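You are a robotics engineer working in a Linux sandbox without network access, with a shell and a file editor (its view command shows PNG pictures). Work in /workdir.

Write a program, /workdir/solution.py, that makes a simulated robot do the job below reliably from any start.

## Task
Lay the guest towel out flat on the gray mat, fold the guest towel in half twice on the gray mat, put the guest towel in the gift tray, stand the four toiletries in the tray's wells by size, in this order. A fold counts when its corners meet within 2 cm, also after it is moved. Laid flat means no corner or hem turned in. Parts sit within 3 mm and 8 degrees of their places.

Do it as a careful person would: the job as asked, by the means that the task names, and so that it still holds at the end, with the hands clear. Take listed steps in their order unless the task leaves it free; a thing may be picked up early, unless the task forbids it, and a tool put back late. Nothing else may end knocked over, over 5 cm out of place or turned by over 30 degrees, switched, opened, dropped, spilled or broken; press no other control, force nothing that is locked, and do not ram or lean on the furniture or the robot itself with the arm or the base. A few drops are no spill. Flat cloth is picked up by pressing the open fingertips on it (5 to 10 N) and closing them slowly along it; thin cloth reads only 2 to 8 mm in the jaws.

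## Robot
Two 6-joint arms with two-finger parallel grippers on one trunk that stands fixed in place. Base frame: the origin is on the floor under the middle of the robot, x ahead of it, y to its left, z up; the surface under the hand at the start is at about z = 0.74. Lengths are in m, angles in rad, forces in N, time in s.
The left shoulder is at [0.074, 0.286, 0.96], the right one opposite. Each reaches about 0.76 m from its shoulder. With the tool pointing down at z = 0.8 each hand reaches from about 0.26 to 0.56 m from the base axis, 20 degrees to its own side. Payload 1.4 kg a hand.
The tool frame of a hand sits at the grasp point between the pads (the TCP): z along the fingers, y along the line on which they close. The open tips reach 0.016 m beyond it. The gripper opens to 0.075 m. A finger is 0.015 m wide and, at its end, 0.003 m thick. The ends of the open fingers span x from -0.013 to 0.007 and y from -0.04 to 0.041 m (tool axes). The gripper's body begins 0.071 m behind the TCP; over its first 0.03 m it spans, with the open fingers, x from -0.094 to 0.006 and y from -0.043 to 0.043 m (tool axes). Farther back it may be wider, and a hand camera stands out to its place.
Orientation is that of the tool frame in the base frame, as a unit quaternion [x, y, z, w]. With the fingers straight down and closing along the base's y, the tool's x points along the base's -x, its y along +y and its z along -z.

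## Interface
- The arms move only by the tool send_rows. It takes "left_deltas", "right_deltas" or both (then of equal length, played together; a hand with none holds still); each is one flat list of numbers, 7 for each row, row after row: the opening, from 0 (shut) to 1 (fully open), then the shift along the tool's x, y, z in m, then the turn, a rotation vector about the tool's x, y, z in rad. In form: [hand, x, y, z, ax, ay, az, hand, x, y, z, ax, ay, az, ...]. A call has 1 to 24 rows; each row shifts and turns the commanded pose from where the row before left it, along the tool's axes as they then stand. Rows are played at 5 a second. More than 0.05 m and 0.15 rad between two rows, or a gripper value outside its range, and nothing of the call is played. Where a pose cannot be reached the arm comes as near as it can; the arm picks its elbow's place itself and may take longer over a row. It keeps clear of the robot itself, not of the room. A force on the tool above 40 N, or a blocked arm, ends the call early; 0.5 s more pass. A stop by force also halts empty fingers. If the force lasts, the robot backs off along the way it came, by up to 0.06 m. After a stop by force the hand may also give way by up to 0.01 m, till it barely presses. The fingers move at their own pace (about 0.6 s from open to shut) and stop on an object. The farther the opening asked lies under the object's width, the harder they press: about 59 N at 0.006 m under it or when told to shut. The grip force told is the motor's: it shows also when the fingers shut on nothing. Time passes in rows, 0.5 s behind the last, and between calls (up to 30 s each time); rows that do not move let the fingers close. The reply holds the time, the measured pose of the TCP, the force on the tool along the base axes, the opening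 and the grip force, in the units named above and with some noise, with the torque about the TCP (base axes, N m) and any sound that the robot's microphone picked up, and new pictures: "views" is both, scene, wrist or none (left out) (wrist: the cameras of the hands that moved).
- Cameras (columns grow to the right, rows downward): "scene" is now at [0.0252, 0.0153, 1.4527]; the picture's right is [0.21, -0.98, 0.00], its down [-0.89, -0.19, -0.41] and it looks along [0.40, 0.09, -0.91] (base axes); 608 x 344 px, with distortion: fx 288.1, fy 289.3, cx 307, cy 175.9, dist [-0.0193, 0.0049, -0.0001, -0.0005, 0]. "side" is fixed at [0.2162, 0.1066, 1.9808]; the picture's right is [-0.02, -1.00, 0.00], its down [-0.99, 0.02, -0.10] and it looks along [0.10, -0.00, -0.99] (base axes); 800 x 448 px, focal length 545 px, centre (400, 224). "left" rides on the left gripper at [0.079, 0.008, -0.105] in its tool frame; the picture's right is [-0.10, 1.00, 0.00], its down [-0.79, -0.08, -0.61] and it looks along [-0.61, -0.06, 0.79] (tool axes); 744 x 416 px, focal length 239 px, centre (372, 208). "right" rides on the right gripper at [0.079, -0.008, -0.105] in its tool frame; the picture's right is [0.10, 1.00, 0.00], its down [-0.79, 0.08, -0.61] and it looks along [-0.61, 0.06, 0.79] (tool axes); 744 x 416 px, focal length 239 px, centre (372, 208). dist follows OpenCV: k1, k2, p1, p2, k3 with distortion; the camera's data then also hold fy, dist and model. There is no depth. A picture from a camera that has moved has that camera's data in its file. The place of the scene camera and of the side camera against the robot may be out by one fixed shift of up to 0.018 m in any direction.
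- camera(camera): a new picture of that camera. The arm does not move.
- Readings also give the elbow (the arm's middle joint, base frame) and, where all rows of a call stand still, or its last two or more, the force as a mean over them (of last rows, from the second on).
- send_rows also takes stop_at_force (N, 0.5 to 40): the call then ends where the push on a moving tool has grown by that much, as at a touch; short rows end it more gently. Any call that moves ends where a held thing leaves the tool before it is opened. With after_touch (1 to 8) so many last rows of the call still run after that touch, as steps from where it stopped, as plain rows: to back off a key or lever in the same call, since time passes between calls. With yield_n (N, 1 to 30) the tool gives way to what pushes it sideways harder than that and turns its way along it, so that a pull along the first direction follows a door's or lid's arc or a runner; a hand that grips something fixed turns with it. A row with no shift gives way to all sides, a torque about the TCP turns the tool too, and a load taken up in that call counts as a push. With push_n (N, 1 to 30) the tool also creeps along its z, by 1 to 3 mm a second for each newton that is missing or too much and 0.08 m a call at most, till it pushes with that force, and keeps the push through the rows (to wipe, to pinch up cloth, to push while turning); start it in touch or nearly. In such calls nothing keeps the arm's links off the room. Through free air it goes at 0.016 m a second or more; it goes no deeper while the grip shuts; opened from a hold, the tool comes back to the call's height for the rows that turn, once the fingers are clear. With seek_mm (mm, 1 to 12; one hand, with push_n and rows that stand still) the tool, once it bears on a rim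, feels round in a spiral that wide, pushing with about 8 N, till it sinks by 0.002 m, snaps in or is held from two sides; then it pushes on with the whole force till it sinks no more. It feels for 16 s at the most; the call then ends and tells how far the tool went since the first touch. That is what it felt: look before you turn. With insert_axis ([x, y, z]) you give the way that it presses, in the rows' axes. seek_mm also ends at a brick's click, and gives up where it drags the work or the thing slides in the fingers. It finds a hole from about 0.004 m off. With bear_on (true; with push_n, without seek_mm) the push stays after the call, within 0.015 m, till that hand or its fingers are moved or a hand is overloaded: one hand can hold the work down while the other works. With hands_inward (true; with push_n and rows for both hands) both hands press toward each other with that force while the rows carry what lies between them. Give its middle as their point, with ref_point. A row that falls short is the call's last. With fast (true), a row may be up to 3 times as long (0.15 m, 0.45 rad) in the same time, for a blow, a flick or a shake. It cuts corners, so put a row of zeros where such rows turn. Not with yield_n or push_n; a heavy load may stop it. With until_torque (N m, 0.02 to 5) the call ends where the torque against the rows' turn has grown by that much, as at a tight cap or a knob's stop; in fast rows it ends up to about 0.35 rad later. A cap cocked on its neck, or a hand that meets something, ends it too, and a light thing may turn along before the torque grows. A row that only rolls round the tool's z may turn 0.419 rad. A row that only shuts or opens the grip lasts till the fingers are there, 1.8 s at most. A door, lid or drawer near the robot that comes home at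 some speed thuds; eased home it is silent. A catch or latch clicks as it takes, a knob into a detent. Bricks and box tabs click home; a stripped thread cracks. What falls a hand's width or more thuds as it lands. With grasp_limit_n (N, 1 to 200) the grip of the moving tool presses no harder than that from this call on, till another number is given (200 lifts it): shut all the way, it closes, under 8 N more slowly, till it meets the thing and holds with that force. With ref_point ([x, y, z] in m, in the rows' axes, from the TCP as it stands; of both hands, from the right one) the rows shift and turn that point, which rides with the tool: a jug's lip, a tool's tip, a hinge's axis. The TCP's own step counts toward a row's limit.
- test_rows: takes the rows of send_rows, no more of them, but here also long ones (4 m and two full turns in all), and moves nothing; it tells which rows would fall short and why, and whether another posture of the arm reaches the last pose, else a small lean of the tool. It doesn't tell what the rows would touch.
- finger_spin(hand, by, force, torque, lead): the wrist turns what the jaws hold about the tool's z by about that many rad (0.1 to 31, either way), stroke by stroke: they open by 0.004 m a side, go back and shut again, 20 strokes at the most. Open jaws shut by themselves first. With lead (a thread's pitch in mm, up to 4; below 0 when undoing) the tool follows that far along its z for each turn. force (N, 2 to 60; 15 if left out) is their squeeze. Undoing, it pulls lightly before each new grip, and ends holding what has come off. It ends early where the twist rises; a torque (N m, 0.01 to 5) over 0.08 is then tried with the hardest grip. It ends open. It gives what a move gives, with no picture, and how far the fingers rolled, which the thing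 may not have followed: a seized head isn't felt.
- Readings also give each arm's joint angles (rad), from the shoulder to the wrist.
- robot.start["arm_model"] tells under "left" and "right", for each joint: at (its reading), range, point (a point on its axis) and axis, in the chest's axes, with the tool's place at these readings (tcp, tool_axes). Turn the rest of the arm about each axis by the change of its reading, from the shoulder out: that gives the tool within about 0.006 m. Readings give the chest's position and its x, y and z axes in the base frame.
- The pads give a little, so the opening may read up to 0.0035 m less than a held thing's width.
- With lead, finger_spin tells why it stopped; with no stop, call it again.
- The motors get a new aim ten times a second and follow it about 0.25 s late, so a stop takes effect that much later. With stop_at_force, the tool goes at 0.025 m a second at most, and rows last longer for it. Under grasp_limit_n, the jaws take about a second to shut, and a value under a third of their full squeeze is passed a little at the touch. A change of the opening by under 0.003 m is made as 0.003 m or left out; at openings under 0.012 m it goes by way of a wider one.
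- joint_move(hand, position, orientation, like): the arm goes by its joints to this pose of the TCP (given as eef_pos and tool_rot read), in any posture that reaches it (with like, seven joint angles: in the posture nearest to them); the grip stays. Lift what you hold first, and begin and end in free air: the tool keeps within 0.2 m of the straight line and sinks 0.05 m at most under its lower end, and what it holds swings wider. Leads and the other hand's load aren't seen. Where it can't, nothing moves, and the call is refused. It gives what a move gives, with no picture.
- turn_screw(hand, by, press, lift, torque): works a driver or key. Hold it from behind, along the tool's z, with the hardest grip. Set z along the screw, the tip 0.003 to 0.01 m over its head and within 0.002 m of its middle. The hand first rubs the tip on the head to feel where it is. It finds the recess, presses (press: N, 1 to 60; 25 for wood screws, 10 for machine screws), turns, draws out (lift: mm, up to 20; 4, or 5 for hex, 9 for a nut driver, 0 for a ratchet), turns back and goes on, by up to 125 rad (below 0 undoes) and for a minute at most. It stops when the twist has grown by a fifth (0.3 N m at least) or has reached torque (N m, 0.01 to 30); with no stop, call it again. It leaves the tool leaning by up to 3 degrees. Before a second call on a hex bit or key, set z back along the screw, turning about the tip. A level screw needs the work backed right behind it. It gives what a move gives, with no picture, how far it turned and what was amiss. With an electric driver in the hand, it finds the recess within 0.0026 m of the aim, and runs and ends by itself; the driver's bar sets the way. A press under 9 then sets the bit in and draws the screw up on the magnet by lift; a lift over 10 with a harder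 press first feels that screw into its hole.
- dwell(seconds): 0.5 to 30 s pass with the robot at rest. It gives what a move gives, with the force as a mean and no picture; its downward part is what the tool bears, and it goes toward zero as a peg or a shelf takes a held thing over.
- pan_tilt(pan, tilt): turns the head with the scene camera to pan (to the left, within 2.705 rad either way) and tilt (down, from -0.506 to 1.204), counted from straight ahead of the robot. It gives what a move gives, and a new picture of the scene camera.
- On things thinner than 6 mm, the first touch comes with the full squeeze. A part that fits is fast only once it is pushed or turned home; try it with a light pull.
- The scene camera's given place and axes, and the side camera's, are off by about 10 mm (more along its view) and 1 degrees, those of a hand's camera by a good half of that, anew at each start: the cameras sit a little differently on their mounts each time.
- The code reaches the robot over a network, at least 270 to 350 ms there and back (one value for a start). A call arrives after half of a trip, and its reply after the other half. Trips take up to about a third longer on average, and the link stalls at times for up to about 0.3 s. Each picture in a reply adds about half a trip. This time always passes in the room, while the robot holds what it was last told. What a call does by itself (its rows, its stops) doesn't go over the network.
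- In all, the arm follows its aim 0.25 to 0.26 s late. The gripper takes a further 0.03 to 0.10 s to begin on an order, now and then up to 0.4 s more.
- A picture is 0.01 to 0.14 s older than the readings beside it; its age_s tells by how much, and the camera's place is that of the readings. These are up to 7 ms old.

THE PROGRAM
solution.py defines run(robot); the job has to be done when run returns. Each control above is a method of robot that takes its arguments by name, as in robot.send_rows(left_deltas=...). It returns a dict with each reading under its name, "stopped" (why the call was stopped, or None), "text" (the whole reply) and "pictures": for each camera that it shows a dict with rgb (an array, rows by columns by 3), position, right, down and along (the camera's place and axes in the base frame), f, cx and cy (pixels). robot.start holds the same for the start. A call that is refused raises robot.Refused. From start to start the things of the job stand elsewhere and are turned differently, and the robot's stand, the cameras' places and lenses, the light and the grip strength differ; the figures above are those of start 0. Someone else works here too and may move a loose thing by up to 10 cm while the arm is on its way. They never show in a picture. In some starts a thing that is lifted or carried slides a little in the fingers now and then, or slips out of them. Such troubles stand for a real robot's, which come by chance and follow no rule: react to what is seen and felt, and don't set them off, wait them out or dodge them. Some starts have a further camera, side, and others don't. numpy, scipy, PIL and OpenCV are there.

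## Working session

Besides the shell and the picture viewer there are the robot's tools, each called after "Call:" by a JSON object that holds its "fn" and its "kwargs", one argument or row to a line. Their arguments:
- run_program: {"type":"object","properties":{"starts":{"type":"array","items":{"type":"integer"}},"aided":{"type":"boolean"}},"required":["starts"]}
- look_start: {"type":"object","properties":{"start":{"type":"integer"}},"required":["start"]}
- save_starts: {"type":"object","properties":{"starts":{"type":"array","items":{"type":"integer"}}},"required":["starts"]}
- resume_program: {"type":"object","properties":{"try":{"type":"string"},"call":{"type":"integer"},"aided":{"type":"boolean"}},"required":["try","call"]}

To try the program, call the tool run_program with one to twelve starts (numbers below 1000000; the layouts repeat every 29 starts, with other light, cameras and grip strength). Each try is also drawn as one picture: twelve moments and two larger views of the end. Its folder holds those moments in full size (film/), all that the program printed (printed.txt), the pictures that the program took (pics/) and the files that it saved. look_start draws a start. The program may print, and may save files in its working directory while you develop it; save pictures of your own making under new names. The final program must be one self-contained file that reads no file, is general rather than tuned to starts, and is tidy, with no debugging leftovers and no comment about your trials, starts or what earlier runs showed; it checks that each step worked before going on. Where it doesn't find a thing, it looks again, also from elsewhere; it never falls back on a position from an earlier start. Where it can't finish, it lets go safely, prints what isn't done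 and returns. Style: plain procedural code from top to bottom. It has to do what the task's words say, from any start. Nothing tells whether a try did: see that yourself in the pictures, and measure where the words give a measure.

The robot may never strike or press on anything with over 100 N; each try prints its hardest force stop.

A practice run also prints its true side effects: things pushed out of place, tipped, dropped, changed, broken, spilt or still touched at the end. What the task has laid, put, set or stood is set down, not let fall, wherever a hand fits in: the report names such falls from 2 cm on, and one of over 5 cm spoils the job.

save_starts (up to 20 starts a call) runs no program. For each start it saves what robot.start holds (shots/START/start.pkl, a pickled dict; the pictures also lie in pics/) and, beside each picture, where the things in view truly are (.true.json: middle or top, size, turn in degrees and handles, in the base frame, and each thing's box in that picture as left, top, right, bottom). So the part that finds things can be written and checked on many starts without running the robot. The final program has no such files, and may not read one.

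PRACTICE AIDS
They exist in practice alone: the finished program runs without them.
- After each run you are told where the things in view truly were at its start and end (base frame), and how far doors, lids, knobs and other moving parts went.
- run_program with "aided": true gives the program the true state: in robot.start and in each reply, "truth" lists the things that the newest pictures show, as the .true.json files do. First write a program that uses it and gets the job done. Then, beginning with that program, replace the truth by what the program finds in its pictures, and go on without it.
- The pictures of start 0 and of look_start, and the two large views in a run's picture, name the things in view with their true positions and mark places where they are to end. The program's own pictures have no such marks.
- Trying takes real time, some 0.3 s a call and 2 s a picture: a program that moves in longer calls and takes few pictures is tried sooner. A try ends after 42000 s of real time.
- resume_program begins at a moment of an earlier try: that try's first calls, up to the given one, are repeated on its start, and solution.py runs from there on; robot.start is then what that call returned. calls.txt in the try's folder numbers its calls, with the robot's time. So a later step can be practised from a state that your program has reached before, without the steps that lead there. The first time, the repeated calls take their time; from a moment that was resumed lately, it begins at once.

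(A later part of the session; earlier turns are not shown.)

```bash
cd /workdir; cat src/a_base.py src/b_move.py src/f_hand.py
```

```text
import re

import numpy as np
import cv2
from scipy import ndimage
from scipy.spatial import cKDTree
from scipy.spatial.transform import Rotation

HANDS = ("left", "right")
SIDE = {"left": 1.0, "right": -1.0}
UP = np.array([0.0, 0.0, 1.0])
JAW = 0.075
TIP = 0.016
TABLE = 0.74

state = {}


def unit(v):
    v = np.asarray(v, float)
    return v / np.maximum(np.linalg.norm(v, axis=-1, keepdims=True), 1e-12)


def length(v):
    return np.linalg.norm(v, axis=-1)


def turn(vector):
    return cv2.Rodrigues(np.asarray(vector, float))[0]


def turn_vector(matrix):
    return Rotation.from_matrix(matrix).as_rotvec()


def wrap(angle, period=2 * np.pi):
    return (angle + period / 2) % period - period / 2


def heading(v):
    return float(np.arctan2(v[1], v[0]))


def ray(angle):
    return np.stack([np.cos(angle), np.sin(angle)], -1)


def left_of(v):
    return np.asarray(v)[..., 1::-1] * [-1, 1]


def at(xy, z):
    xy = np.asarray(xy, float)[..., :2]
    return np.concatenate([xy, np.zeros_like(xy[..., :1]) + np.asarray(z)[..., None]], -1)


# ---------------------------------------------------------------- the arms

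LOW = np.array([-2.58, -1.535, 0.035, -1.535, 0.035, -2.059])
HIGH = np.array([3.02, 2.059, 3.054, 1.535, 3.106, 2.059])
UPPER_ARM, FOREARM, CROOK = 0.264, np.hypot(0.245, 0.06), np.arctan2(0.06, 0.245)
WRIST = np.array([-0.044, 0.0, -0.1664])


def arm_base(hand):
    return np.array([0.06, 0.3 * SIDE[hand]])


def bearing(hand, p):
    return heading(np.asarray(p)[:2] - arm_base(hand))


def tool_axes(yaw, tilt=0.0, toward=0.0):
    """Fingers down, turned by yaw, then leaned so that they point toward a heading."""
    lean = turn(np.array([np.sin(toward), -np.cos(toward), 0.0]) * tilt)
    return lean @ turn(UP * yaw) @ np.diag([-1.0, 1.0, -1.0])


def joint_angles(hand, p, R):
    """Joint angles for tool poses (any leading shape), and the arm's spare length."""
    wrist = p + R @ WRIST
    d = wrist[..., :2] - arm_base(hand)
    azimuth = np.arctan2(d[..., 1], d[..., 0])
    out = at(ray(azimuth), 0.0)
    across = at(left_of(out), 0.0)
    z = R[..., 2]
    pitch = np.arctan2((z * out).sum(-1), z[..., 2]) % (2 * np.pi)
    hinge = out * np.cos(pitch)[..., None] - UP * np.sin(pitch)[..., None]
    swing = np.arcsin(np.clip((z * across).sum(-1), -1, 1))
    roll = np.arctan2(-(hinge * R[..., 1]).sum(-1), (hinge * R[..., 0]).sum(-1))
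    r = length(d) - 0.02 - 0.074 * np.sin(pitch)
    h = wrist[..., 2] - 0.96 - 0.074 * np.cos(pitch)
    span = np.hypot(r, h)
    bend = np.arccos(np.clip((span ** 2 - UPPER_ARM ** 2 - FOREARM ** 2) / (2 * UPPER_ARM * FOREARM), -1, 1))
    shoulder = np.arctan2(r, h) - np.arctan2(FOREARM * np.sin(bend), UPPER_ARM + FOREARM * np.cos(bend))
    elbow = bend + CROOK
    s = SIDE[hand]
    q = np.stack([-s * azimuth, shoulder, elbow, pitch - shoulder - elbow, np.pi / 2 + s * swing, -s * roll], -1)
    return q, UPPER_ARM + FOREARM - span


def reach_margin(hand, p, R):
    """How far inside its limits the arm is at these poses, in rad; below zero is out of reach."""
    q, spare = joint_angles(hand, p, R)
    return np.minimum(np.minimum(q - LOW, HIGH - q).min(-1), spare * 10)


def joint_lines(hand, p, R):
    """Each joint's axis, a point on it, and the lever at which the hand's weight bends it."""
    q = joint_angles(hand, p, R)[0]
    out = at(ray(-SIDE[hand] * q[0]), 0.0)
    across = at(left_of(out), 0.0)
    pitches = np.array([np.pi / 2, q[1], q[1] + q[2] - CROOK, q[1:4].sum(), q[1:4].sum() + np.pi / 2])
    links = np.outer(np.sin(pitches), out) + np.outer(np.cos(pitches), UP)
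    points = at(arm_base(hand), 0.96) + np.cumsum(links * [[0.02], [UPPER_ARM], [FOREARM], [0.074], [0]], 0)
    points = np.vstack([at(arm_base(hand), 0.96), points])
    levers = (points[5] + 0.05 * R[:, 2] - points) @ out * [0, 1, 1, 1, 0, 0]
    return [UP, across, across, across, links[4], R[:, 2]], points, levers


def true_pose(hand, p, R, error=None, lines=None):
    """Where the tool really is at a reading; error holds six joint offsets, a sag and a shift."""
    error = state["error"][hand] if error is None else error
    axes, points, levers = lines or joint_lines(hand, p, R)
    for k in range(5, -1, -1):
        bent = turn(axes[k] * (error[k] + error[6] * levers[k]))
        p, R = points[k] + bent @ (p - points[k]), bent @ R
    return p + error[7:10], R


def reading_for(hand, p, R):
    """The reading at which the tool really is at this pose."""
    read_p, read_R = p, R
    for _ in range(4):
        got_p, got_R = true_pose(hand, read_p, read_R)
        read_p, read_R = read_p + p - got_p, turn(turn_vector(R @ got_R.T)) @ read_R
    return read_p, read_R


# ---------------------------------------------------------------- moving

def reading(hand, reply=None):
    reply = reply or state["reply"]
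    return np.array(reply[hand + "_eef_pos"]), Rotation.from_quat(reply[hand + "_tool_rot"]).as_matrix()


def measured(hand):
    return true_pose(hand, *reading(hand))


def fingertip(hand):
    p, R = measured(hand)
    return p + R[:, 2] * TIP


def grip_width(hand):
    return state["reply"][hand + "_grip_width"]


def begin(robot):
    state.clear()
    state.update(robot=robot, reply=robot.start, head=np.zeros(6), cast={}, solids={}, things={})
    state["error"] = {h: np.zeros(13) for h in HANDS}
    state["mount"] = {h: np.zeros(3) for h in HANDS}
    state["sent"] = {h: reading(h) for h in HANDS}
    state["aim"] = {h: reading(h) for h in HANDS}
    state["jaw"] = {h: min(grip_width(h), JAW) for h in HANDS}


def step(p=None, R=None, jaw=None, rows=1):
    """One leg of a path; what is left out stays as it was."""
    return p, R, jaw, rows


def move(paths, speed=0.045, views=None, **options):
    """Play paths of equally many legs, one for each hand that moves; speed is in m a row.

    Returns whether they were played to their end."""
    fast = speed > 0.045
    spin = 0.33 if fast else 0.125
    poses = {h: [(*state["aim"][h], state["jaw"][h])] for h in paths}
    for legs in zip(*paths.values()):
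        ends, count = {}, 1
        for hand, (p, R, jaw, rows) in zip(paths, legs):
            p0, R0, jaw0 = poses[hand][-1]
            shift = np.zeros(3) if p is None else np.asarray(p, float) - p0
            twist = np.zeros(3) if R is None else turn_vector(R0.T @ R)
            ends[hand] = shift, twist, 0.0 if jaw is None else jaw - jaw0
            count = max(count, rows, int(np.ceil(max(length(shift) / speed, length(twist) / spin) - 1e-6)))
        for hand, (shift, twist, widen) in ends.items():
            p0, R0, jaw0 = poses[hand][-1]
            poses[hand] += [(p0 + shift * t, R0 @ turn(twist * t), jaw0 + widen * t)
                            for t in np.arange(1, count + 1) / count]
    total, first, misses = len(next(iter(poses.values()))) - 1, 0, 0
    while first < total:
        last = min(first + 24, total)
        call, sent = dict(options), {}
        for hand, track in poses.items():
            rows, sent[hand] = [], [state["sent"][hand]]
            for before, (p, R, jaw) in zip(track[first:last], track[first + 1:last + 1]):
                p0, R0 = sent[hand][-1]
                still = length(p - before[0]) < 1e-9 and np.abs(R - before[1]).max() < 1e-9
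                p1, R1 = (p0, R0) if still else reading_for(hand, p, R)
                shift, twist = R0.T @ (p1 - p0), turn_vector(R0.T @ R1) * (not still)
                scale = 1 / max(1, length(shift) / (0.149 if fast else 0.0495), length(twist) / (0.44 if fast else 0.148))
                rows += [np.clip(jaw / JAW, 0, 1), *shift * scale, *twist * scale]
                sent[hand].append((p0 + R0 @ shift * scale, R0 @ turn(twist * scale)))
            call[hand + "_deltas"] = [float(v) for v in rows]
        if fast:
            call["fast"] = True
        if views and last == total:
            call["views"] = views
        reply = state["reply"] = state["robot"].send_rows(**call)
        short = {h: int(row) for h, row in re.findall(r"(left|right) hand out of reach.*?row (\d+)", reply["text"])}
        played = min(short.values(), default=last - first)
        for hand, track in poses.items():
            state["sent"][hand] = sent[hand][played]
            state["aim"][hand], state["jaw"][hand] = track[first + played][:2], track[first + played][2]
            p, R = reading(hand)
            astray = length(p - sent[hand][played][0]) > (0.05 if state["jaw"][hand] == 0 else 0.03)
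            if reply["stopped"] or hand in short or "push_n" in options or astray:
                row = np.argmin([length(q - p) + 0.1 * length(turn_vector(R.T @ Q)) - 1e-6 * k
                                 for k, (q, Q) in enumerate(sent[hand])])
                state["sent"][hand] = p, R if hand in short or reply["stopped"] else sent[hand][row][1]
                state["aim"][hand] = true_pose(hand, *state["sent"][hand])
                if reply["stopped"]:
                    state["jaw"][hand] = track[first + max(row, 1)][2]
        first, misses = first + max(played, 1), misses + bool(short)
        if reply["stopped"] or misses > 8:
            return False
    return all(length(state["aim"][h][0] - track[-1][0]) < 0.015 for h, track in poses.items()) or not short


def correct(goals, views=None, gain=1.0):
    """Aim the soft arms past their goals (position and axes) by what they miss.

    Each joint comes to rest from the same side every time, so that its friction repeats."""
    paths = {}
    for hand, (p, R) in goals.items():
        (now_p, now_R), (aim_p, aim_R) = measured(hand), state["aim"][hand]
        shift, twist = p - now_p, turn_vector(R @ now_R.T)
        aim_p = aim_p + shift * min(gain, 0.04 / max(length(shift), 1e-9))
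        aim_R = turn(twist * min(0.8 * gain, 0.15 / max(length(twist), 1e-9))) @ aim_R
        back = true_pose(hand, aim_p, aim_R, np.array([1, -1, -1, 1, -1, 1, 0, 0, 0, 0]) * 0.012)
        paths[hand] = [step(*back, rows=2), step(), step(aim_p, aim_R, rows=2), step(rows=3)]
    return move(paths, views=views)


def settle(goals, within=0.002, tries=2):
    for _ in range(tries):
        off = {h: (p, R) for h, (p, R) in goals.items()
               if length(p - measured(h)[0]) > within or length(turn_vector(R @ measured(h)[1].T)) > 0.025}
        if not off or not correct(off):
            break


# ---------------------------------------------------------------- room for the hands

PLATE_EDGE, PLATE_TOP, PLATE_HALF = 0.16, 0.875, 0.45
SAFE, ROLL = 0.875, 1.95
EASES = np.stack(np.meshgrid([0, 0.12, -0.12, 0.25, -0.25, 0.45, -0.45, 0.7, -0.7], np.arange(-18, 19) * 0.08,
                             np.arange(-18, 19) * 0.08), -1).reshape(-1, 3)


def grip_axes(angles):
    """Tool axes from yaw, cant (the fingers lean along their closing line) and tilt (they lean toward the yaw)."""
    return Rotation.from_euler("ZXY", np.asarray(angles, float) * [1, 1, -1] + [0, 0, np.pi]).as_matrix()


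def grip_angles(R):
    yaw, cant, rest = Rotation.from_matrix(R).as_euler("ZXY")
    return np.array([yaw, cant, wrap(np.pi - rest)])


def box_points(low, high, count):
    grid = np.stack(np.meshgrid(*[np.linspace(a, b, n) for a, b, n in zip(low, high, count)], indexing="ij"), -1)
    return grid[((grid == low) | (grid == high)).any(-1)]


def hand_points(hand, jaw):
    """Points on the fingers, the gripper's body, the camera and the wrist, in the tool frame."""
    along = np.linspace(0.15, 1, 6)[:, None, None]
    base = box_points([-0.06, 0, -0.06], [0.013, 0.024, -0.06], (4, 2, 1))
    tip = np.column_stack([np.interp(base[:, 0], [-0.06, 0.013], [-0.007, 0.007]), base[:, 1] / 8, np.full(len(base), TIP)])
    finger = (tip + along * (base - tip)).reshape(-1, 3) + [0, jaw / 2, 0]
    camera = box_points([-0.012] * 3, [0.012] * 3, (2, 2, 2)) @ turn([0, 0.66, 0])
    camera = np.vstack([camera, np.outer([0.3, 0.6], [-0.09, 0, 0.02])]) + [0.088, 0.009 * SIDE[hand], -0.116]
    ring = at(ray(np.arange(8) * np.pi / 4) * 0.04, 0.0) + WRIST * [1, 1, 0]
    return np.vstack([finger, finger * [1, -1, 1], box_points([-0.1, -0.058, -0.105], [0.012, 0.058, -0.062], (5, 5, 2)),
                      camera, ring - UP * 0.13, ring - UP * 0.17, ring - UP * 0.21])


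def clearance(points, without=()):
    """How far points are from the table, the robot's plate and all that stands on the table."""
    x, z = points[..., 0], points[..., 2]
    gap = np.minimum(z - MAT_TOP, np.maximum(x - PLATE_EDGE, np.maximum(z - PLATE_TOP, np.abs(points[..., 1]) - PLATE_HALF)))
    for name, (pose, half, rounding, top) in state["solids"].items():
        low = z < top + 0.02
        if name not in without and low.any():
            beside = box_distance(in_frame(points[low], pose), half) - rounding
            gap[low] = np.minimum(gap[low], np.maximum(beside, z[low] - top))
    return gap


def shortfall(hand, tips, axes, jaw=0.0, without=()):
    """By how much fingertip poses miss the arm's reach or the room that the hand needs; zero where they don't."""
    places = tips - axes[..., 2] * TIP
    lack = np.maximum(1 - reach_margin(hand, places, axes) / 0.09, 0)
    tried = np.argsort(lack, kind="stable")[:np.clip((lack == 0).sum(), 12, 300)]
    points = hand_points(hand, jaw)
    room = clearance(places[tried, None] + points @ axes[tried].transpose(0, 2, 1), without)
    lack += 20
    lack[tried] += np.maximum(np.minimum(0.007, (TIP - points[:, 2]) * 0.1) - room, 0).max(-1) / 0.005 - 20
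    return np.where(lack < 1e-9, 0.0, lack)


def cheapest(options, cost, lack_of):
    """The cheapest option that lacks nothing, and its cost; failing that, the nearest one, at a cost above 10."""
    best = None, np.inf
    for part in filter(len, np.split(np.argsort(cost), [1, 40, 300, 1200, 4000])):
        lack = lack_of(options[part])
        price = np.where(lack > 0, 10 + lack + 0.1 * cost[part], cost[part])
        if price.min() < best[1]:
            best = options[part[price.argmin()]], price.min()
        if best[1] < 10:
            break
    return best


def eased(hand, tip, wish, jaw=0.0, without=()):
    """The angles nearest to the wished ones that reach and room allow at a fingertip place, and their cost."""
    yaw = bearing(hand, tip) + np.clip(wrap(wish[0] - bearing(hand, tip)), -ROLL, ROLL)
    options = np.array([yaw, wish[1], wish[2]]) + EASES
    cost = length(EASES * [1.2, 0.45, 1]) + 5 * (np.abs(options[:, 1]) > 1.45)
    return cheapest(options, cost, lambda angles: shortfall(hand, tip, grip_axes(angles), jaw, without))


def tip_step(tip, R, jaw=None, rows=1):
    return step(np.asarray(tip) - R[:, 2] * TIP, R, jaw, rows)


def air_step(hand, tip, wish, jaw=None, rows=1):
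    angles = eased(hand, tip, wish, state["jaw"][hand] if jaw is None else jaw)[0]
    return tip_step(tip, grip_axes(angles), jaw, rows)


def aimed_tip(hand):
    p, R = state["aim"][hand]
    return p + R[:, 2] * TIP


def unwound(hand, tip, angles):
    """The angles with the yaw as the wrist has to turn to it."""
    return np.array([bearing(hand, tip) + wrap(angles[0] - bearing(hand, tip)), angles[1], angles[2]])


def aimed_angles(hand):
    return unwound(hand, aimed_tip(hand), grip_angles(state["aim"][hand][1]))


def sweep(hand, start, end, count):
    """Evenly spaced places from one to another that keep round the arm's own base."""
    run = np.linspace(0, 1, count + 1)
    turned, out = (a + (b - a) * run for a, b in zip(*[(bearing(hand, p), length(p[:2] - arm_base(hand))) for p in (start, end)]))
    return at(arm_base(hand) + ray(turned) * out[:, None], start[2] + (end[2] - start[2]) * run)


def way(hand, tip, wish, jaw=None):
    """A path over everything on the table to a fingertip place."""
    start, first, last = aimed_tip(hand), aimed_angles(hand), unwound(hand, tip, wish)
    near = length(tip[:2] - start[:2]) < 0.04 and abs(last[0] - first[0]) < 0.3
    places = sweep(hand, *(at(p, max(p[2], 0 if near else SAFE)) for p in (start, tip)), 4)
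    path = [air_step(hand, place, first + (last - first) * k / 4, jaw if k == 4 else None) for k, place in enumerate(places)]
    return path + [air_step(hand, tip, wish, jaw)]


def travel(goals, jaw=None, views=None):
    """Take hands to their goals (fingertip place and wished angles) by way of a safe height."""
    rest = [step(rows=3 if views else 1)]
    there = move({h: way(h, np.asarray(tip, float), wish, jaw) + rest for h, (tip, wish) in goals.items()}, 0.09, views)
    for hand in goals:
        (p, R), (sent_p, sent_R) = reading(hand), state["sent"][hand]
        if length(p - sent_p) > 0.014 or length(turn_vector(R @ sent_R.T)) > 0.05:
            state["sent"][hand], state["aim"][hand] = (p, R), measured(hand)
    return there


def park(hands):
    away = [h for h in hands if length(state["aim"][h][0] - PARK[h][0]) > 0.03]
    return not away or travel({h: (PARK[h][0] - UP * TIP, grip_angles(PARK[h][1])) for h in away}, JAW)
```

```bash
cd /workdir; cat src/k_wells.py; cat src/x8.py
```

```text
# ---------------------------------------------------------------- standing the toiletries in their wells

SPINS = np.arange(24) * np.pi / 12
GRIP_FORCE = 40.0
NUDGES = np.array([[0, 0], [1, 0], [-1, 0], [0, 1], [0, -1]]) * 0.002


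def note_tray(pose):
    state["tray"] = pose
    state["solids"].update(tray_solids(pose))
    if "towel" in state["solids"]:
        state["solids"]["towel"] = np.append(from_frame(COMPARTMENT, pose), pose[2]), np.array([0.06, 0.09]), 0.0, 0.785


def well(name, tray=None):
    return at(from_frame([WELL_LINE, WELLS[name][0]], state["tray"] if tray is None else tray), FLOOR)


def without_load(view):
    """The picture with the towel and the toiletries blanked out."""
    return without_things({**view, "hidden": view["hidden"] | grown(cloth(view) > 0.5, 2)}, state["things"])


def other_views():
    """Pictures of the table from the head and then from the hands, each taken only when it is asked for."""
    park(HANDS)
    yield look("scene")
    for pan in (-0.3, 0.8):
        view = seen("scene", state["robot"].pan_tilt(pan=pan, tilt=1.1))
        state["robot"].pan_tilt(pan=0.3, tilt=1.1)
        yield view
    for hand, x, y in (("right", 0.36, -0.28), ("right", 0.33, -0.05), ("left", 0.33, 0.1), ("left", 0.36, 0.45)):
        travel({hand: ([x, y, 0.97], (bearing(hand, [x, y]), 0.0, 0.3))}, JAW, "wrist")
        view = seen(hand)
        park([hand])
        yield view


def shows(view, name, foot, axes):
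    """Whether a picture has a toiletry's colour where it would be at this pose."""
    body, cap = thing_pixels(view, name, foot, axes)
    return own_colour(view, name)[grown(body | cap, 2)].sum() > 0.25 * (cap if name == "pot" else body).sum() > 1


def take_stock(stood):
    """Note anew where the tray and the toiletries are; returns those of the stood ones that are still in their wells."""
    known, tray = {}, None
    for view in other_views():
        if tray is None:
            tray = tray_near(without_load(view))
            if tray is not None and (length(tray - state["tray"]) > 0.03 or length(tray[:2] - state["tray"][:2]) > 0.008):
                note_tray(tray)
        for name in [name for name in ("pot", "tube", "balm", "vial") if name not in known]:
            pose = (well(name), np.eye(3)) if name in stood else state["things"].get(name)
            if pose is None or not shows(view, name, *pose):
                pose = find_thing(without_things(view, known), name, state["mat"][:2], 0.7)
            if pose is not None:
                known[name] = pose
                note_thing(name, *pose)
        if tray is not None and len(known) == len(TOILETRIES):
            break
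    state["things"] = known
    log("stock", tray, [(name, off_truth(name, *pose)) for name, pose in known.items()])
    return {name for name in stood if name in known and length(known[name][0][:2] - well(name)[:2]) < 0.02}


def tray_near(view):
    """The tray's pose in a picture: near where it was last seen, else anywhere; None if it doesn't show."""
    pose, counts = fit_tray(view, state["tray"], (6, 4, 3, 2))
    return pose if counts[1] > max(0.5 * counts[0], 40) else find_tray(view)


def grasp_pose(name, foot, axes, spin, lean):
    """The fingertips' middle and the hand's axes for a grasp across a toiletry's upper part."""
    R = axes @ grip_axes(np.stack(np.broadcast_arrays(spin, 0.0, lean), -1))
    return foot + axes[:, 2] * (TOILETRIES[name][4] - TOILETRIES[name][5] + 0.006) + R[..., 2] * 0.006, R


def best_spin(hand, name, foot, axes, lean, spare):
    """The turn about a toiletry's axis that leaves arm, hand and camera the most room, and a cost that is above 10 if none does."""
    tips, R = grasp_pose(name, foot, axes, SPINS, lean)
    places = tips - R[..., 2] * TIP
    points = hand_points(hand, min(2 * TOILETRIES[name][0] + spare, JAW))
    margin = np.minimum(*(reach_margin(hand, places + UP * z, R) for z in (-0.005, 0.06)))
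    room = clearance(places[:, None] + points @ R.transpose(0, 2, 1), [name]).min(1)
    low = foot + UP * 0.013 + unit(at(R[..., 0], 0.0)) * TOILETRIES[name][0]
    sight = low + np.linspace(0.1, 0.6, 8)[:, None, None] * (places + R @ [0.079, 0.0, -0.105] - low)
    cost = ramp(-margin, -0.4, 0) + 1.5 * ramp(-room, -0.012, 0) + 0.8 * ramp(-clearance(sight, [name]).min(0), -0.01, 0)
    cost += 0.1 * np.abs(joint_angles(hand, places, R)[0][:, 5]) + 10 * (margin < 0.08) + 10 * (room < -0.002)
    return SPINS[cost.argmin()], cost.min() + ramp(length(foot[:2] - arm_base(hand)), 0.4, 0.7)


def plan_move(name):
    """The hand and its lean that serve best to take a toiletry to its well, or to a bare place if it lies, and that place."""
    foot, axes = state["things"][name]
    lying = axes[2, 2] < 0.5
    plans = []
    for hand in HANDS:
        for lean in (-0.9, -0.8, 0.8, 0.9, 1.0, 1.1) if lying else np.arange(-8, 10) * 0.1:
            cost = best_spin(hand, name, foot, axes, lean, 0.018)[1] + abs(lean - 0.1) + 3 * (lying and lean < 0)
            plans += [(cost + best_spin(hand, name, goal, np.eye(3), lean, 0.012)[1] + 2 * length(goal - foot), hand, lean, goal)
                      for goal in (free_spots(name) if lying else [well(name)])]
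    plan = min(plans, key=lambda plan: plan[0])
    log("plan", name, plan)
    return plan[1:]


def free_spots(name):
    """Bare, level places near a toiletry, where it can be stood."""
    spots = plan_grid(0.02, (0.24, -0.25), (0.45, 0.45)).reshape(-1, 2)
    level = box_distance(in_frame(spots, state["mat"]), MAT) < -0.03
    for other, (pose, half, rounding, _) in state["solids"].items():
        beside = box_distance(in_frame(spots, pose), half) - rounding
        level &= np.abs(beside) > 0.03 if other == "board" else (beside > 0.045) | (other == name)
    nearest = np.argsort(length(spots[level] - state["things"][name][0][:2]))
    return [at(spot, ground(spot)) for spot in spots[level][nearest[:40:4]]]


def close_look(hand, name):
    """Find a toiletry anew in the hand's newest picture; returns whether it is there."""
    view = seen(hand)
    others = {"vial", "balm"} & set(state["things"]) - {name}
    found = find_thing(without_things(view, others), name, state["things"][name][0][:2], 0.13)
    guesses = [pose for pose in (found, state["things"][name]) if pose is not None and shows(view, name, *pose)]
    if not guesses:
        return False
    foot, axes, agrees = max((fit_thing(view, name, *pose, np.array([0.005] * 3 + [0.12 if pose[1][2, 2] < 0.5 else 0.01] * 2))
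                              for pose in guesses), key=lambda fit: fit[2])
    if agrees < 0.55:
        leaning = fit_thing(view, name, *guesses[0], np.array([0.007] * 3 + [0.22] * 2))
        foot, axes, agrees = leaning if leaning[2] > agrees + 0.2 else (foot, axes, agrees)
    if axes[2, 2] < 0.5 and name == "balm":
        ends = foot + np.array([np.linspace(0.004, 0.016, 9), np.linspace(0.049, 0.061, 9)])[..., None] * axes[:, 2]
        pinkness = np.median(sample(view["red"] - view["yellow"], project(view, ends)), 1)
        if pinkness[0] > pinkness[1]:
            foot, axes = foot + axes[:, 2] * TOILETRIES[name][4], axes * [-1, 1, -1]
        log("pink", pinkness, axes[:, 2])
    log("close", name, round(state["score"], 2), len(guesses), round(agrees, 2), off_truth(name, foot, axes))
    if agrees > 0.4:
        note_thing(name, foot, axes)
    return agrees > 0.4


def approach(name):
    """Bring an open hand over a toiletry by sight; returns the hand, where it is to go and the pose for the grasp, or None."""
    plan = None
    for _ in range(6):
        before, height = state["things"][name], 0.012 if plan else 0.045
        hand, lean, goal = plan = plan or plan_move(name)
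        tip, R = grasp_pose(name, *before, best_spin(hand, name, *before, lean, 0.018)[0], lean)
        park([other for other in HANDS if other != hand])
        there = travel({hand: (tip + UP * (TOILETRIES[name][5] + height), grip_angles(R))}, JAW, "wrist")
        if not there or not close_look(hand, name):
            return None
        foot, axes = state["things"][name]
        moved = length(foot - before[0]) + 0.03 * length(axes[:, 2] - before[1][:, 2])
        if moved > 0.03 or best_spin(hand, name, foot, axes, lean, 0.018)[1] > 10:
            plan = None
        elif height < 0.02 and moved < 0.014:
            return hand, goal, tip_step(*grasp_pose(name, foot, axes, heading(-(axes.T @ R)[:, 0]), lean))[:2]
    return None


def pick(hand, name, p, R):
    """Grasp a toiletry at a pose; returns its foot and axes in the tool frame, or None."""
    width, over = 2 * TOILETRIES[name][0], measured(hand)[0][2] - p[2]
    correct({hand: (p + UP * over, R)})
    if not move({hand: [step(jaw=min(width + 0.018, JAW)), step(state["aim"][hand][0] - UP * over, rows=5), step(rows=2)]}):
        return None
    settle({hand: (p, R)}, 0.003, 1)
    move({hand: [step(jaw=0.0), step(rows=2)]}, grasp_limit_n=GRIP_FORCE, views="wrist")
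    log("gripped", grip_width(hand), state["reply"][hand + "_finger_force"], measured(hand)[0] - p)
    (p, R), (foot, axes) = measured(hand), state["things"][name]
    pitch = np.arctan2(*(R.T @ axes)[::2, 2])
    return (R.T @ (foot - p) * [1, 0, 1], turn([0, pitch, 0])) if abs(grip_width(hand) - width) < 0.007 else None


def in_hand(hand, name, held):
    """The held toiletry's foot and axes in the tool frame, as the hand's newest picture shows them, or None."""
    view = seen(hand)
    p, R = view["tool"]
    firm, slid = (fit_thing(view, name, p + R @ held[0], R @ held[1], np.array(spread))
                  for spread in ([0.003, 0.001, 0.003, 0.01, 0.02], [0.008, 0.001, 0.008, 0.02, 0.2]))
    foot, axes, agrees = slid if slid[2] > firm[2] + 0.12 else firm
    log("held", name, R.T @ (foot - p), R.T @ axes[:, 2], round(firm[2], 2), round(slid[2], 2), off_truth(name, foot, axes))
    state["things"][name] = foot, axes
    return (R.T @ (foot - p), R.T @ axes) if agrees > 0.35 and grip_width(hand) > TOILETRIES[name][0] else None


def standing_pose(hand, held, foot):
    """The tool's pose, near its present one, that stands what it holds upright with its foot at a place."""
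    R = measured(hand)[1]
    R = upright(R @ held[1][:, 2]).T @ R
    return foot - R @ held[0], R


def held_lean(held):
    return np.arctan2(-held[1][0, 2], -held[1][2, 2])


def bring(hand, name, held, goal):
    """Lift a held toiletry and carry it, with room under it to slide a little in the fingers, until it hangs over a place."""
    lean = held_lean(held)
    R = grip_axes([best_spin(hand, name, goal, np.eye(3), lean, 0.012)[0], 0.0, lean])
    tip = goal + UP * 0.045 + R @ (UP * TIP - held[0])
    ring = held[0] + at(ray(SPINS[::2]) * TOILETRIES[name][0], 0.0) @ held[1].T
    points = np.vstack([ring, ring - held[1][:, 2] * 0.022, hand_points(hand, 2 * TOILETRIES[name][0])])
    start, first, last = aimed_tip(hand) + UP * 0.03, aimed_angles(hand), unwound(hand, tip, grip_angles(R))
    count = 4 + int(max(length(tip - start) / 0.025, length(last - first) / 0.15))
    places, angles = sweep(hand, start, tip, count), np.linspace(first, last, count + 1)
    lifts = np.arange(16) * 0.008
    needed = []
    for place, wish in zip(places, angles):
        p, R = air_step(hand, place, wish)[:2]
        around = p + points @ R.T + np.array([[0, 0, 0], [1, 1, 0], [1, -1, 0], [-1, 1, 0], [-1, -1, 0]])[:, None] * 0.004
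        free = clearance(around + lifts[:, None, None, None] * UP, [name]).min((1, 2)) > 0.006
        needed.append(lifts[free.argmax() if free.any() else -1])
    places[:, 2] += ndimage.maximum_filter1d(needed, 5)
    log("bring", places[:, 2].max(), count)
    path = [tip_step(start, state["aim"][hand][1], rows=2)] + [air_step(hand, place, wish) for place, wish in zip(places, angles)]
    return move({hand: path + [air_step(hand, tip, last, rows=2), step(rows=3)]}, 0.04, "wrist")


def well_in_view(hand, name):
    """Where the hand's newest picture shows the bottom of a toiletry's well, or None."""
    view = without_load(seen(hand))

    def sight(x):
        return nudged(view, np.array([x[4], x[5], 0, 0, 0, -x[3]])), tray_edges(x[:3], view["p"])
    for guess in (lambda: state["tray"], lambda: find_tray(view)):
        pose = guess()
        if pose is not None:
            x, counts = fit_outlines([(sight, range(6))], np.append(pose, [0, 0, 0]), [0.015, 0.015, 0.05, 0.005, 0.012, 0.012], (16, 11, 8, 5, 3, 2))
            log("tray", x - np.append(state["tray"], [0, 0, 0]), counts)
            if counts[0, 1] > max(0.6 * counts[0, 0], 30):
                note_tray(x[:3])
                fitted = sight(x)[0]
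                return view["p"] + view["R"] @ fitted["R"].T @ (well(name) - fitted["p"])
    return None


def set_upright(hand, name, held, spot=None):
    """Carry the held toiletry to its well, or to a bare spot, line it up by sight and press it down; returns whether it is down."""
    misses, pushes = 0, 0
    if not bring(hand, name, held, well(name) if spot is None else spot):
        return False
    for _ in range(20):
        held = in_hand(hand, name, held)
        bottom = held and (well_in_view(hand, name) if spot is None else spot)
        if bottom is None or pushes == len(NUDGES):
            return False
        p, R = measured(hand)
        foot, tilt = p + R @ held[0], np.arccos(min((R @ held[1])[2, 2], 1))
        off = foot - bottom - at(from_frame(NUDGES[pushes], np.array([0, 0, heading(R[:, 0])])), STRIP_TOP - FLOOR + 0.006)
        slack = (0.001 if spot is None else 0.004) + 0.0004 * misses
        log("well", off, round(tilt, 2), truth_in_well(name))
        misses += 1
        if length(off[:2]) > 0.025 or tilt > 0.25:
            bring(hand, name, held, bottom)
        elif length(off[:2]) > slack or abs(off[2]) > slack + 0.003 or tilt > 0.035 + 0.004 * misses:
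            correct({hand: standing_pose(hand, held, foot - off)}, "wrist", 1.0 if misses < 4 else 0.6)
        else:
            move({hand: [step(rows=12)]}, push_n=6.0, insert_axis=(-state["aim"][hand][1][2]).tolist(), views=DEV_VIEWS)
            p, R = measured(hand)
            log("sunk", p + R @ held[0] - bottom, state["reply"][hand + "_ft_force"], truth_in_well(name))
            if spot is not None or (p + R @ held[0] - bottom)[2] < 0.005:
                return True
            p = state["aim"][hand][0]
            move({hand: [step(p + UP * 0.022, rows=2), step(p + UP * 0.012, rows=2), step(rows=3)]}, views="wrist")
            misses, pushes = 0, pushes + 1
    return False


def release(hand, name):
    """Open the hand a little, and draw it up."""
    p, jaw = state["aim"][hand][0], min(2 * TOILETRIES[name][0] + 0.014, JAW)
    path = [step(jaw=jaw, rows=3), step(rows=2), step(p + UP * 0.02, rows=2), step(p + UP * 0.06), step(jaw=JAW, rows=3)]
    move({hand: path}, grasp_limit_n=200, views="wrist")


def in_well(hand, name):
    """Whether the hand's newest picture shows a toiletry upright and down in its well."""
    bottom = well_in_view(hand, name)
    if bottom is None:
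        return False
    foot, _, agrees = fit_thing(seen(hand), name, bottom + UP * 0.003, np.eye(3), np.array([0.003, 0.003, 0.006, 0.01, 0.01]))
    log("in well", name, foot - bottom, agrees, truth_in_well(name))
    if agrees < 0.45 or length(foot[:2] - bottom[:2]) > 0.006 or foot[2] - bottom[2] > 0.008:
        return False
    note_thing(name, well(name), np.eye(3))
    return True


def stand_in_well(name):
    """One go at taking a toiletry to its well, or at standing it up if it lies; returns whether it is in its well."""
    plan = approach(name)
    if plan is None:
        return False
    hand, goal, grasp = plan
    if length(state["things"][name][0][:2] - well(name)[:2]) < 0.02 and in_well(hand, name):
        return True
    spot = goal if state["things"][name][1][2, 2] < 0.5 else None
    held = pick(hand, name, *grasp)
    held = held and in_hand(hand, name, held)
    down = held and set_upright(hand, name, held, spot)
    if not down and grip_width(hand) > TOILETRIES[name][0]:
        held = held and in_hand(hand, name, held)
        if held:
            spot = min(free_spots(name), key=lambda spot: best_spin(hand, name, spot, np.eye(3), held_lean(held), 0.012)[1])
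        if not held or not set_upright(hand, name, held, spot):
            move({hand: [step(rows=24)]}, push_n=3.0, insert_axis=(-state["aim"][hand][1][2]).tolist())
    release(hand, name)
    if down and spot is None and in_well(hand, name):
        return True
    close_look(hand, name)
    return False


def stand_toiletries():
    """Stand each toiletry in its well, the widest first; returns the names of those that aren't there in the end."""
    goes, stood = dict.fromkeys(TOILETRIES, 0), set()
    while True:
        stood = take_stock(stood)
        to_do = [name for name in TOILETRIES if name in state["things"] and name not in stood and goes[name] < 6]
        if not to_do:
            return [name for name in TOILETRIES if name not in stood]
        for name in to_do:
            goes[name] += 1
            if not stand_in_well(name):
                log("AGAIN", name)
                break
            log("DONE", name)
            stood.add(name)

DEV_VIEWS,DEV_SCENE,DEV_BOTH='wrist','scene','both'
_siw=stand_in_well
def stand_in_well(name):
    if state['reply']['time_s']>330: raise TimeoutError
    return _siw(name)
def run(robot):
    n=startno(); robot=Spy(robot); begin(robot)
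    ok=survey(); view=look('scene'); note_tray(state['caltray']); board=find_board(view,state['tray'])
    state['solids']['board']=(board,BOARD_HALF,0.0,BOARD_TOP); state['solids']['towel']=None; note_tray(state['tray'])
    log('survey',ok,state['tray'],true_thing('gift tray'))
    try: log('END',stand_toiletries(),[truth_in_well(k) for k in TOILETRIES])
    except TimeoutError: log('END timeout')
```

```bash
cd /workdir; awk '/^\[184\] gripped/,/^\[200\] well/' runs/023_start129/log.txt | cut -c1-330; cat runs/023_start129/calls.txt | sed -n 1,3p; cat src/dev.py
```

```text
[184] gripped 0.0282 40.0 [-0.0008  0.0003 -0.0019]
[184] held vial [0.007  0.0007 0.0423] [-0.1849  0.0016 -0.9828] 0.6 0.62 off [-5.2 -2.   1.1] tilt 2/0
[184] bring 0.8503346207779837 17
  #55 t=190.5 real=483 send_rows {'right_deltas': 24} r [0.4148, -0.1431, 0.836] F[2.7, 5.3, 2.2] w0.0211 g37.5   []
  #56 t=191.6 real=487 send_rows {'right_deltas': 1, 'views': 'wrist'} r [0.4149, -0.1432, 0.8359] F[1.8, 4.8, 1.5] w0.0211 g37.3   ['075_right.png']
[192] held vial [0.0054 0.0009 0.0486] [-0.3459 -0.0211 -0.938 ] 0.31 0.49 off [ 3.2 -6.3 30.9] tilt 10/12
[192] tray [ 0.003  -0.0207 -0.0136 -0.0053  0.0104 -0.0034] [[231.  25.]]
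[192] tray [ 0.0574 -0.1625 -3.0394 -0.0032  0.0002 -0.0026] [[158.  82.]]
[192] held vial [0.0054 0.0009 0.0486] [-0.3459 -0.0211 -0.938 ] 0.31 0.49 off [ 3.2 -6.3 30.9] tilt 10/12
[192] bring 0.8596770874680058 16
  #57 t=199.5 real=511 send_rows {'right_deltas': 24, 'views': 'wrist'} r [0.2579, 0.1128, 0.8282] F[-2.6, -5.0, 0.3] w0.0211 g36.8   ['077_right.png']
[200] held vial [0.0042 0.0012 0.0488] [-0.3457 -0.02   -0.9381] 0.41 0.49 off [-3.4 -2.4 35.5] tilt 2/20
[200] well [-0.0033 -0.0082  0.0197] 0.03 TRUE [-239.   471.8] z 0.74 tilt 20
1 1.3 s pan_tilt
2 3.4 s send_rows
3 5.8 s send_rows

# ---- DEV
import os, pickle, time as _time
np.set_printoptions(precision=4,suppress=True,linewidth=200)
def startno(): return int(os.getcwd().split('start')[-1].split('_')[0])
def log(*a):
    with open('log.txt','a') as f: print(f"[{state['reply']['time_s']:.0f}]" if state else '',*a,file=f)
class Spy:
    def __init__(s,robot):
        os.makedirs('pics',exist_ok=True); s.r=robot; s.start=robot.start; s.Refused=robot.Refused; s.seen=set(os.listdir('pics')); s.n=0; s.t0=_time.time(); s.truth=robot.start.get('truth'); s.known={}; s.note(s.truth)
        s.rec('start',{},robot.start,sorted(f for f in s.seen if f.endswith('png')))
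    def note(s,t):
        for th in (t if isinstance(t,list) else t['things']) if t else []:
            if 'centre' in th: s.known[th['name']]=th
    def rec(s,name,kw,r,files):
        d={k:v for k,v in r.items() if k!='pictures'}
        d['pictures']={c:{k:v for k,v in p.items() if k!='rgb'} for c,p in (r.get('pictures') or {}).items()}
        with open('trace.pkl','ab') as f: pickle.dump(dict(n=s.n,call=name,kw=kw,reply=d,files=files,real=_time.time()-s.t0,aim=dict(state.get('aim',{})),mount=dict(state.get('mount',{})),st={k:state.get(k) for k in ('error','head','cast','mat','mount','tray','solids','things')}),f)
    def __getattr__(s,name):
        fn=getattr(s.r,name)
        def call(**kw):
            r=fn(**kw); s.n+=1
            now=set(os.listdir('pics')); files=sorted(f for f in now-s.seen if f.endswith('png')); s.seen=now
            s.rec(name,kw,r,files)
            if r.get('truth'): s.truth=r['truth']; s.note(s.truth)
            hs=[h for h in HANDS if h+'_deltas' in kw]
            with open('log.txt','a') as f:
                print(f"  #{s.n} t={r.get('time_s')} real={_time.time()-s.t0:.0f} {name}",{k:(len(v)//7 if 'deltas' in k else v) for k,v in kw.items()},
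                  *[f"{h[0]} {r[h+'_eef_pos']} F{r[h+'_ft_force']} w{r[h+'_grip_width']} g{r[h+'_finger_force']}" for h in hs if h+'_eef_pos' in r],(r.get('stopped') or '')[:90],['NOTE '+l[:170] for l in r['text'].split('\n') if 'out of reach' in l or 'leant' in l or 'sound' in l or 'thud' in l] or '',files,file=f)
            return r
        return call
def true_thing(name): return state['robot'].known.get(name)
def tw(tag=''):
    T=true_thing('guest towel')
    if T is None: log(tag,'no towel'); return state.get('T')
    c=np.array(T['own_corners']); state['T']=c
    log(tag,'TOWEL',c.tolist(),'open',T['lies_open'],'top',T['top_z'],'edges',np.round(np.linalg.norm(c-np.roll(c,-1,0),axis=1),3),'diag',np.round(np.linalg.norm(c[:2]-c[2:],axis=1),3))
    return c
def truth_solids():
    t,b=true_thing('gift tray'),true_thing('black prep board')
    if t: state['tray']=np.array([*t['centre'][:2],np.radians(t['yaw'])]); state['solids'].update(tray_solids(state['tray']))
    state['solids']['board']=(np.array([*b['centre'][:2],np.radians(b['yaw']+90)]) if b else state['mat']+[-0.01,-0.28,0],BOARD_HALF,0,BOARD_TOP)
    for k in ['hand cream pot','bath salts tube','rose oil vial','balm stick']:
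        t=true_thing(k)
        if t: state['solids'][k]=(np.array([*t['centre'][:2],0]),np.zeros(2),max(t['size'][:2])/2,t['foot_top_z'][1])
def next_job():
    import json,fcntl
    with open('/workdir/tmp/queue.json','r+') as f:
        fcntl.flock(f,fcntl.LOCK_EX); q=json.load(f); job=q.pop(0); f.seek(0); f.truncate(); json.dump(q,f)
    return job
def restore(run):
    t=state['reply']['time_s']; tr=[]
    with open(f'/workdir/runs/{run}/trace.pkl','rb') as f:
        while True:
            try: tr.append(pickle.load(f))
            except EOFError: break
    k=min(range(len(tr)-1),key=lambda k:abs((tr[k]['reply'].get('time_s') or -9)-t))
    state.update({a:b for a,b in tr[k+1]['st'].items() if b is not None}); state['aim']=tr[k+1]['aim']
    state['sent']={h:reading_for(h,*state['aim'][h]) for h in HANDS}
    state['jaw']={h:(0.0 if grip_width(h)<0.015 else min(grip_width(h),JAW)) for h in HANDS}
    for e in tr[:k+1]: state['robot'].note(e['reply'].get('truth'))
    log('restored',run,tr[k]['n'],t,tr[k]['reply']['time_s'])
def play(legs,**k):
    return move({h:[l[h] for l in legs] for h in legs[0]},**k)
NAMES={'pot':'hand cream pot','tube':'bath salts tube','vial':'rose oil vial','balm':'balm stick'}
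def off_truth(name,foot,axes):
    t=true_thing(NAMES[name])
    return 'no truth' if t is None else f"off {np.round((foot+axes[:,2]*TOILETRIES[name][4]/2-t['centre'])*1000,1)} tilt {np.degrees(np.arccos(min(axes[2,2],1))):.0f}/{t['tilt']}"
def truth_in_well(name):
    t,y=true_thing(NAMES[name]),true_thing('gift tray')
    if t is None or y is None: return 'no truth'
    return f"TRUE {np.round((t['centre'][:2]-from_frame([WELL_LINE,WELLS[name][0]],np.array([*y['centre'][:2],np.radians(y['yaw'])])))*1000,1)} z {t['foot_top_z'][0]} tilt {t['tilt']}"
```

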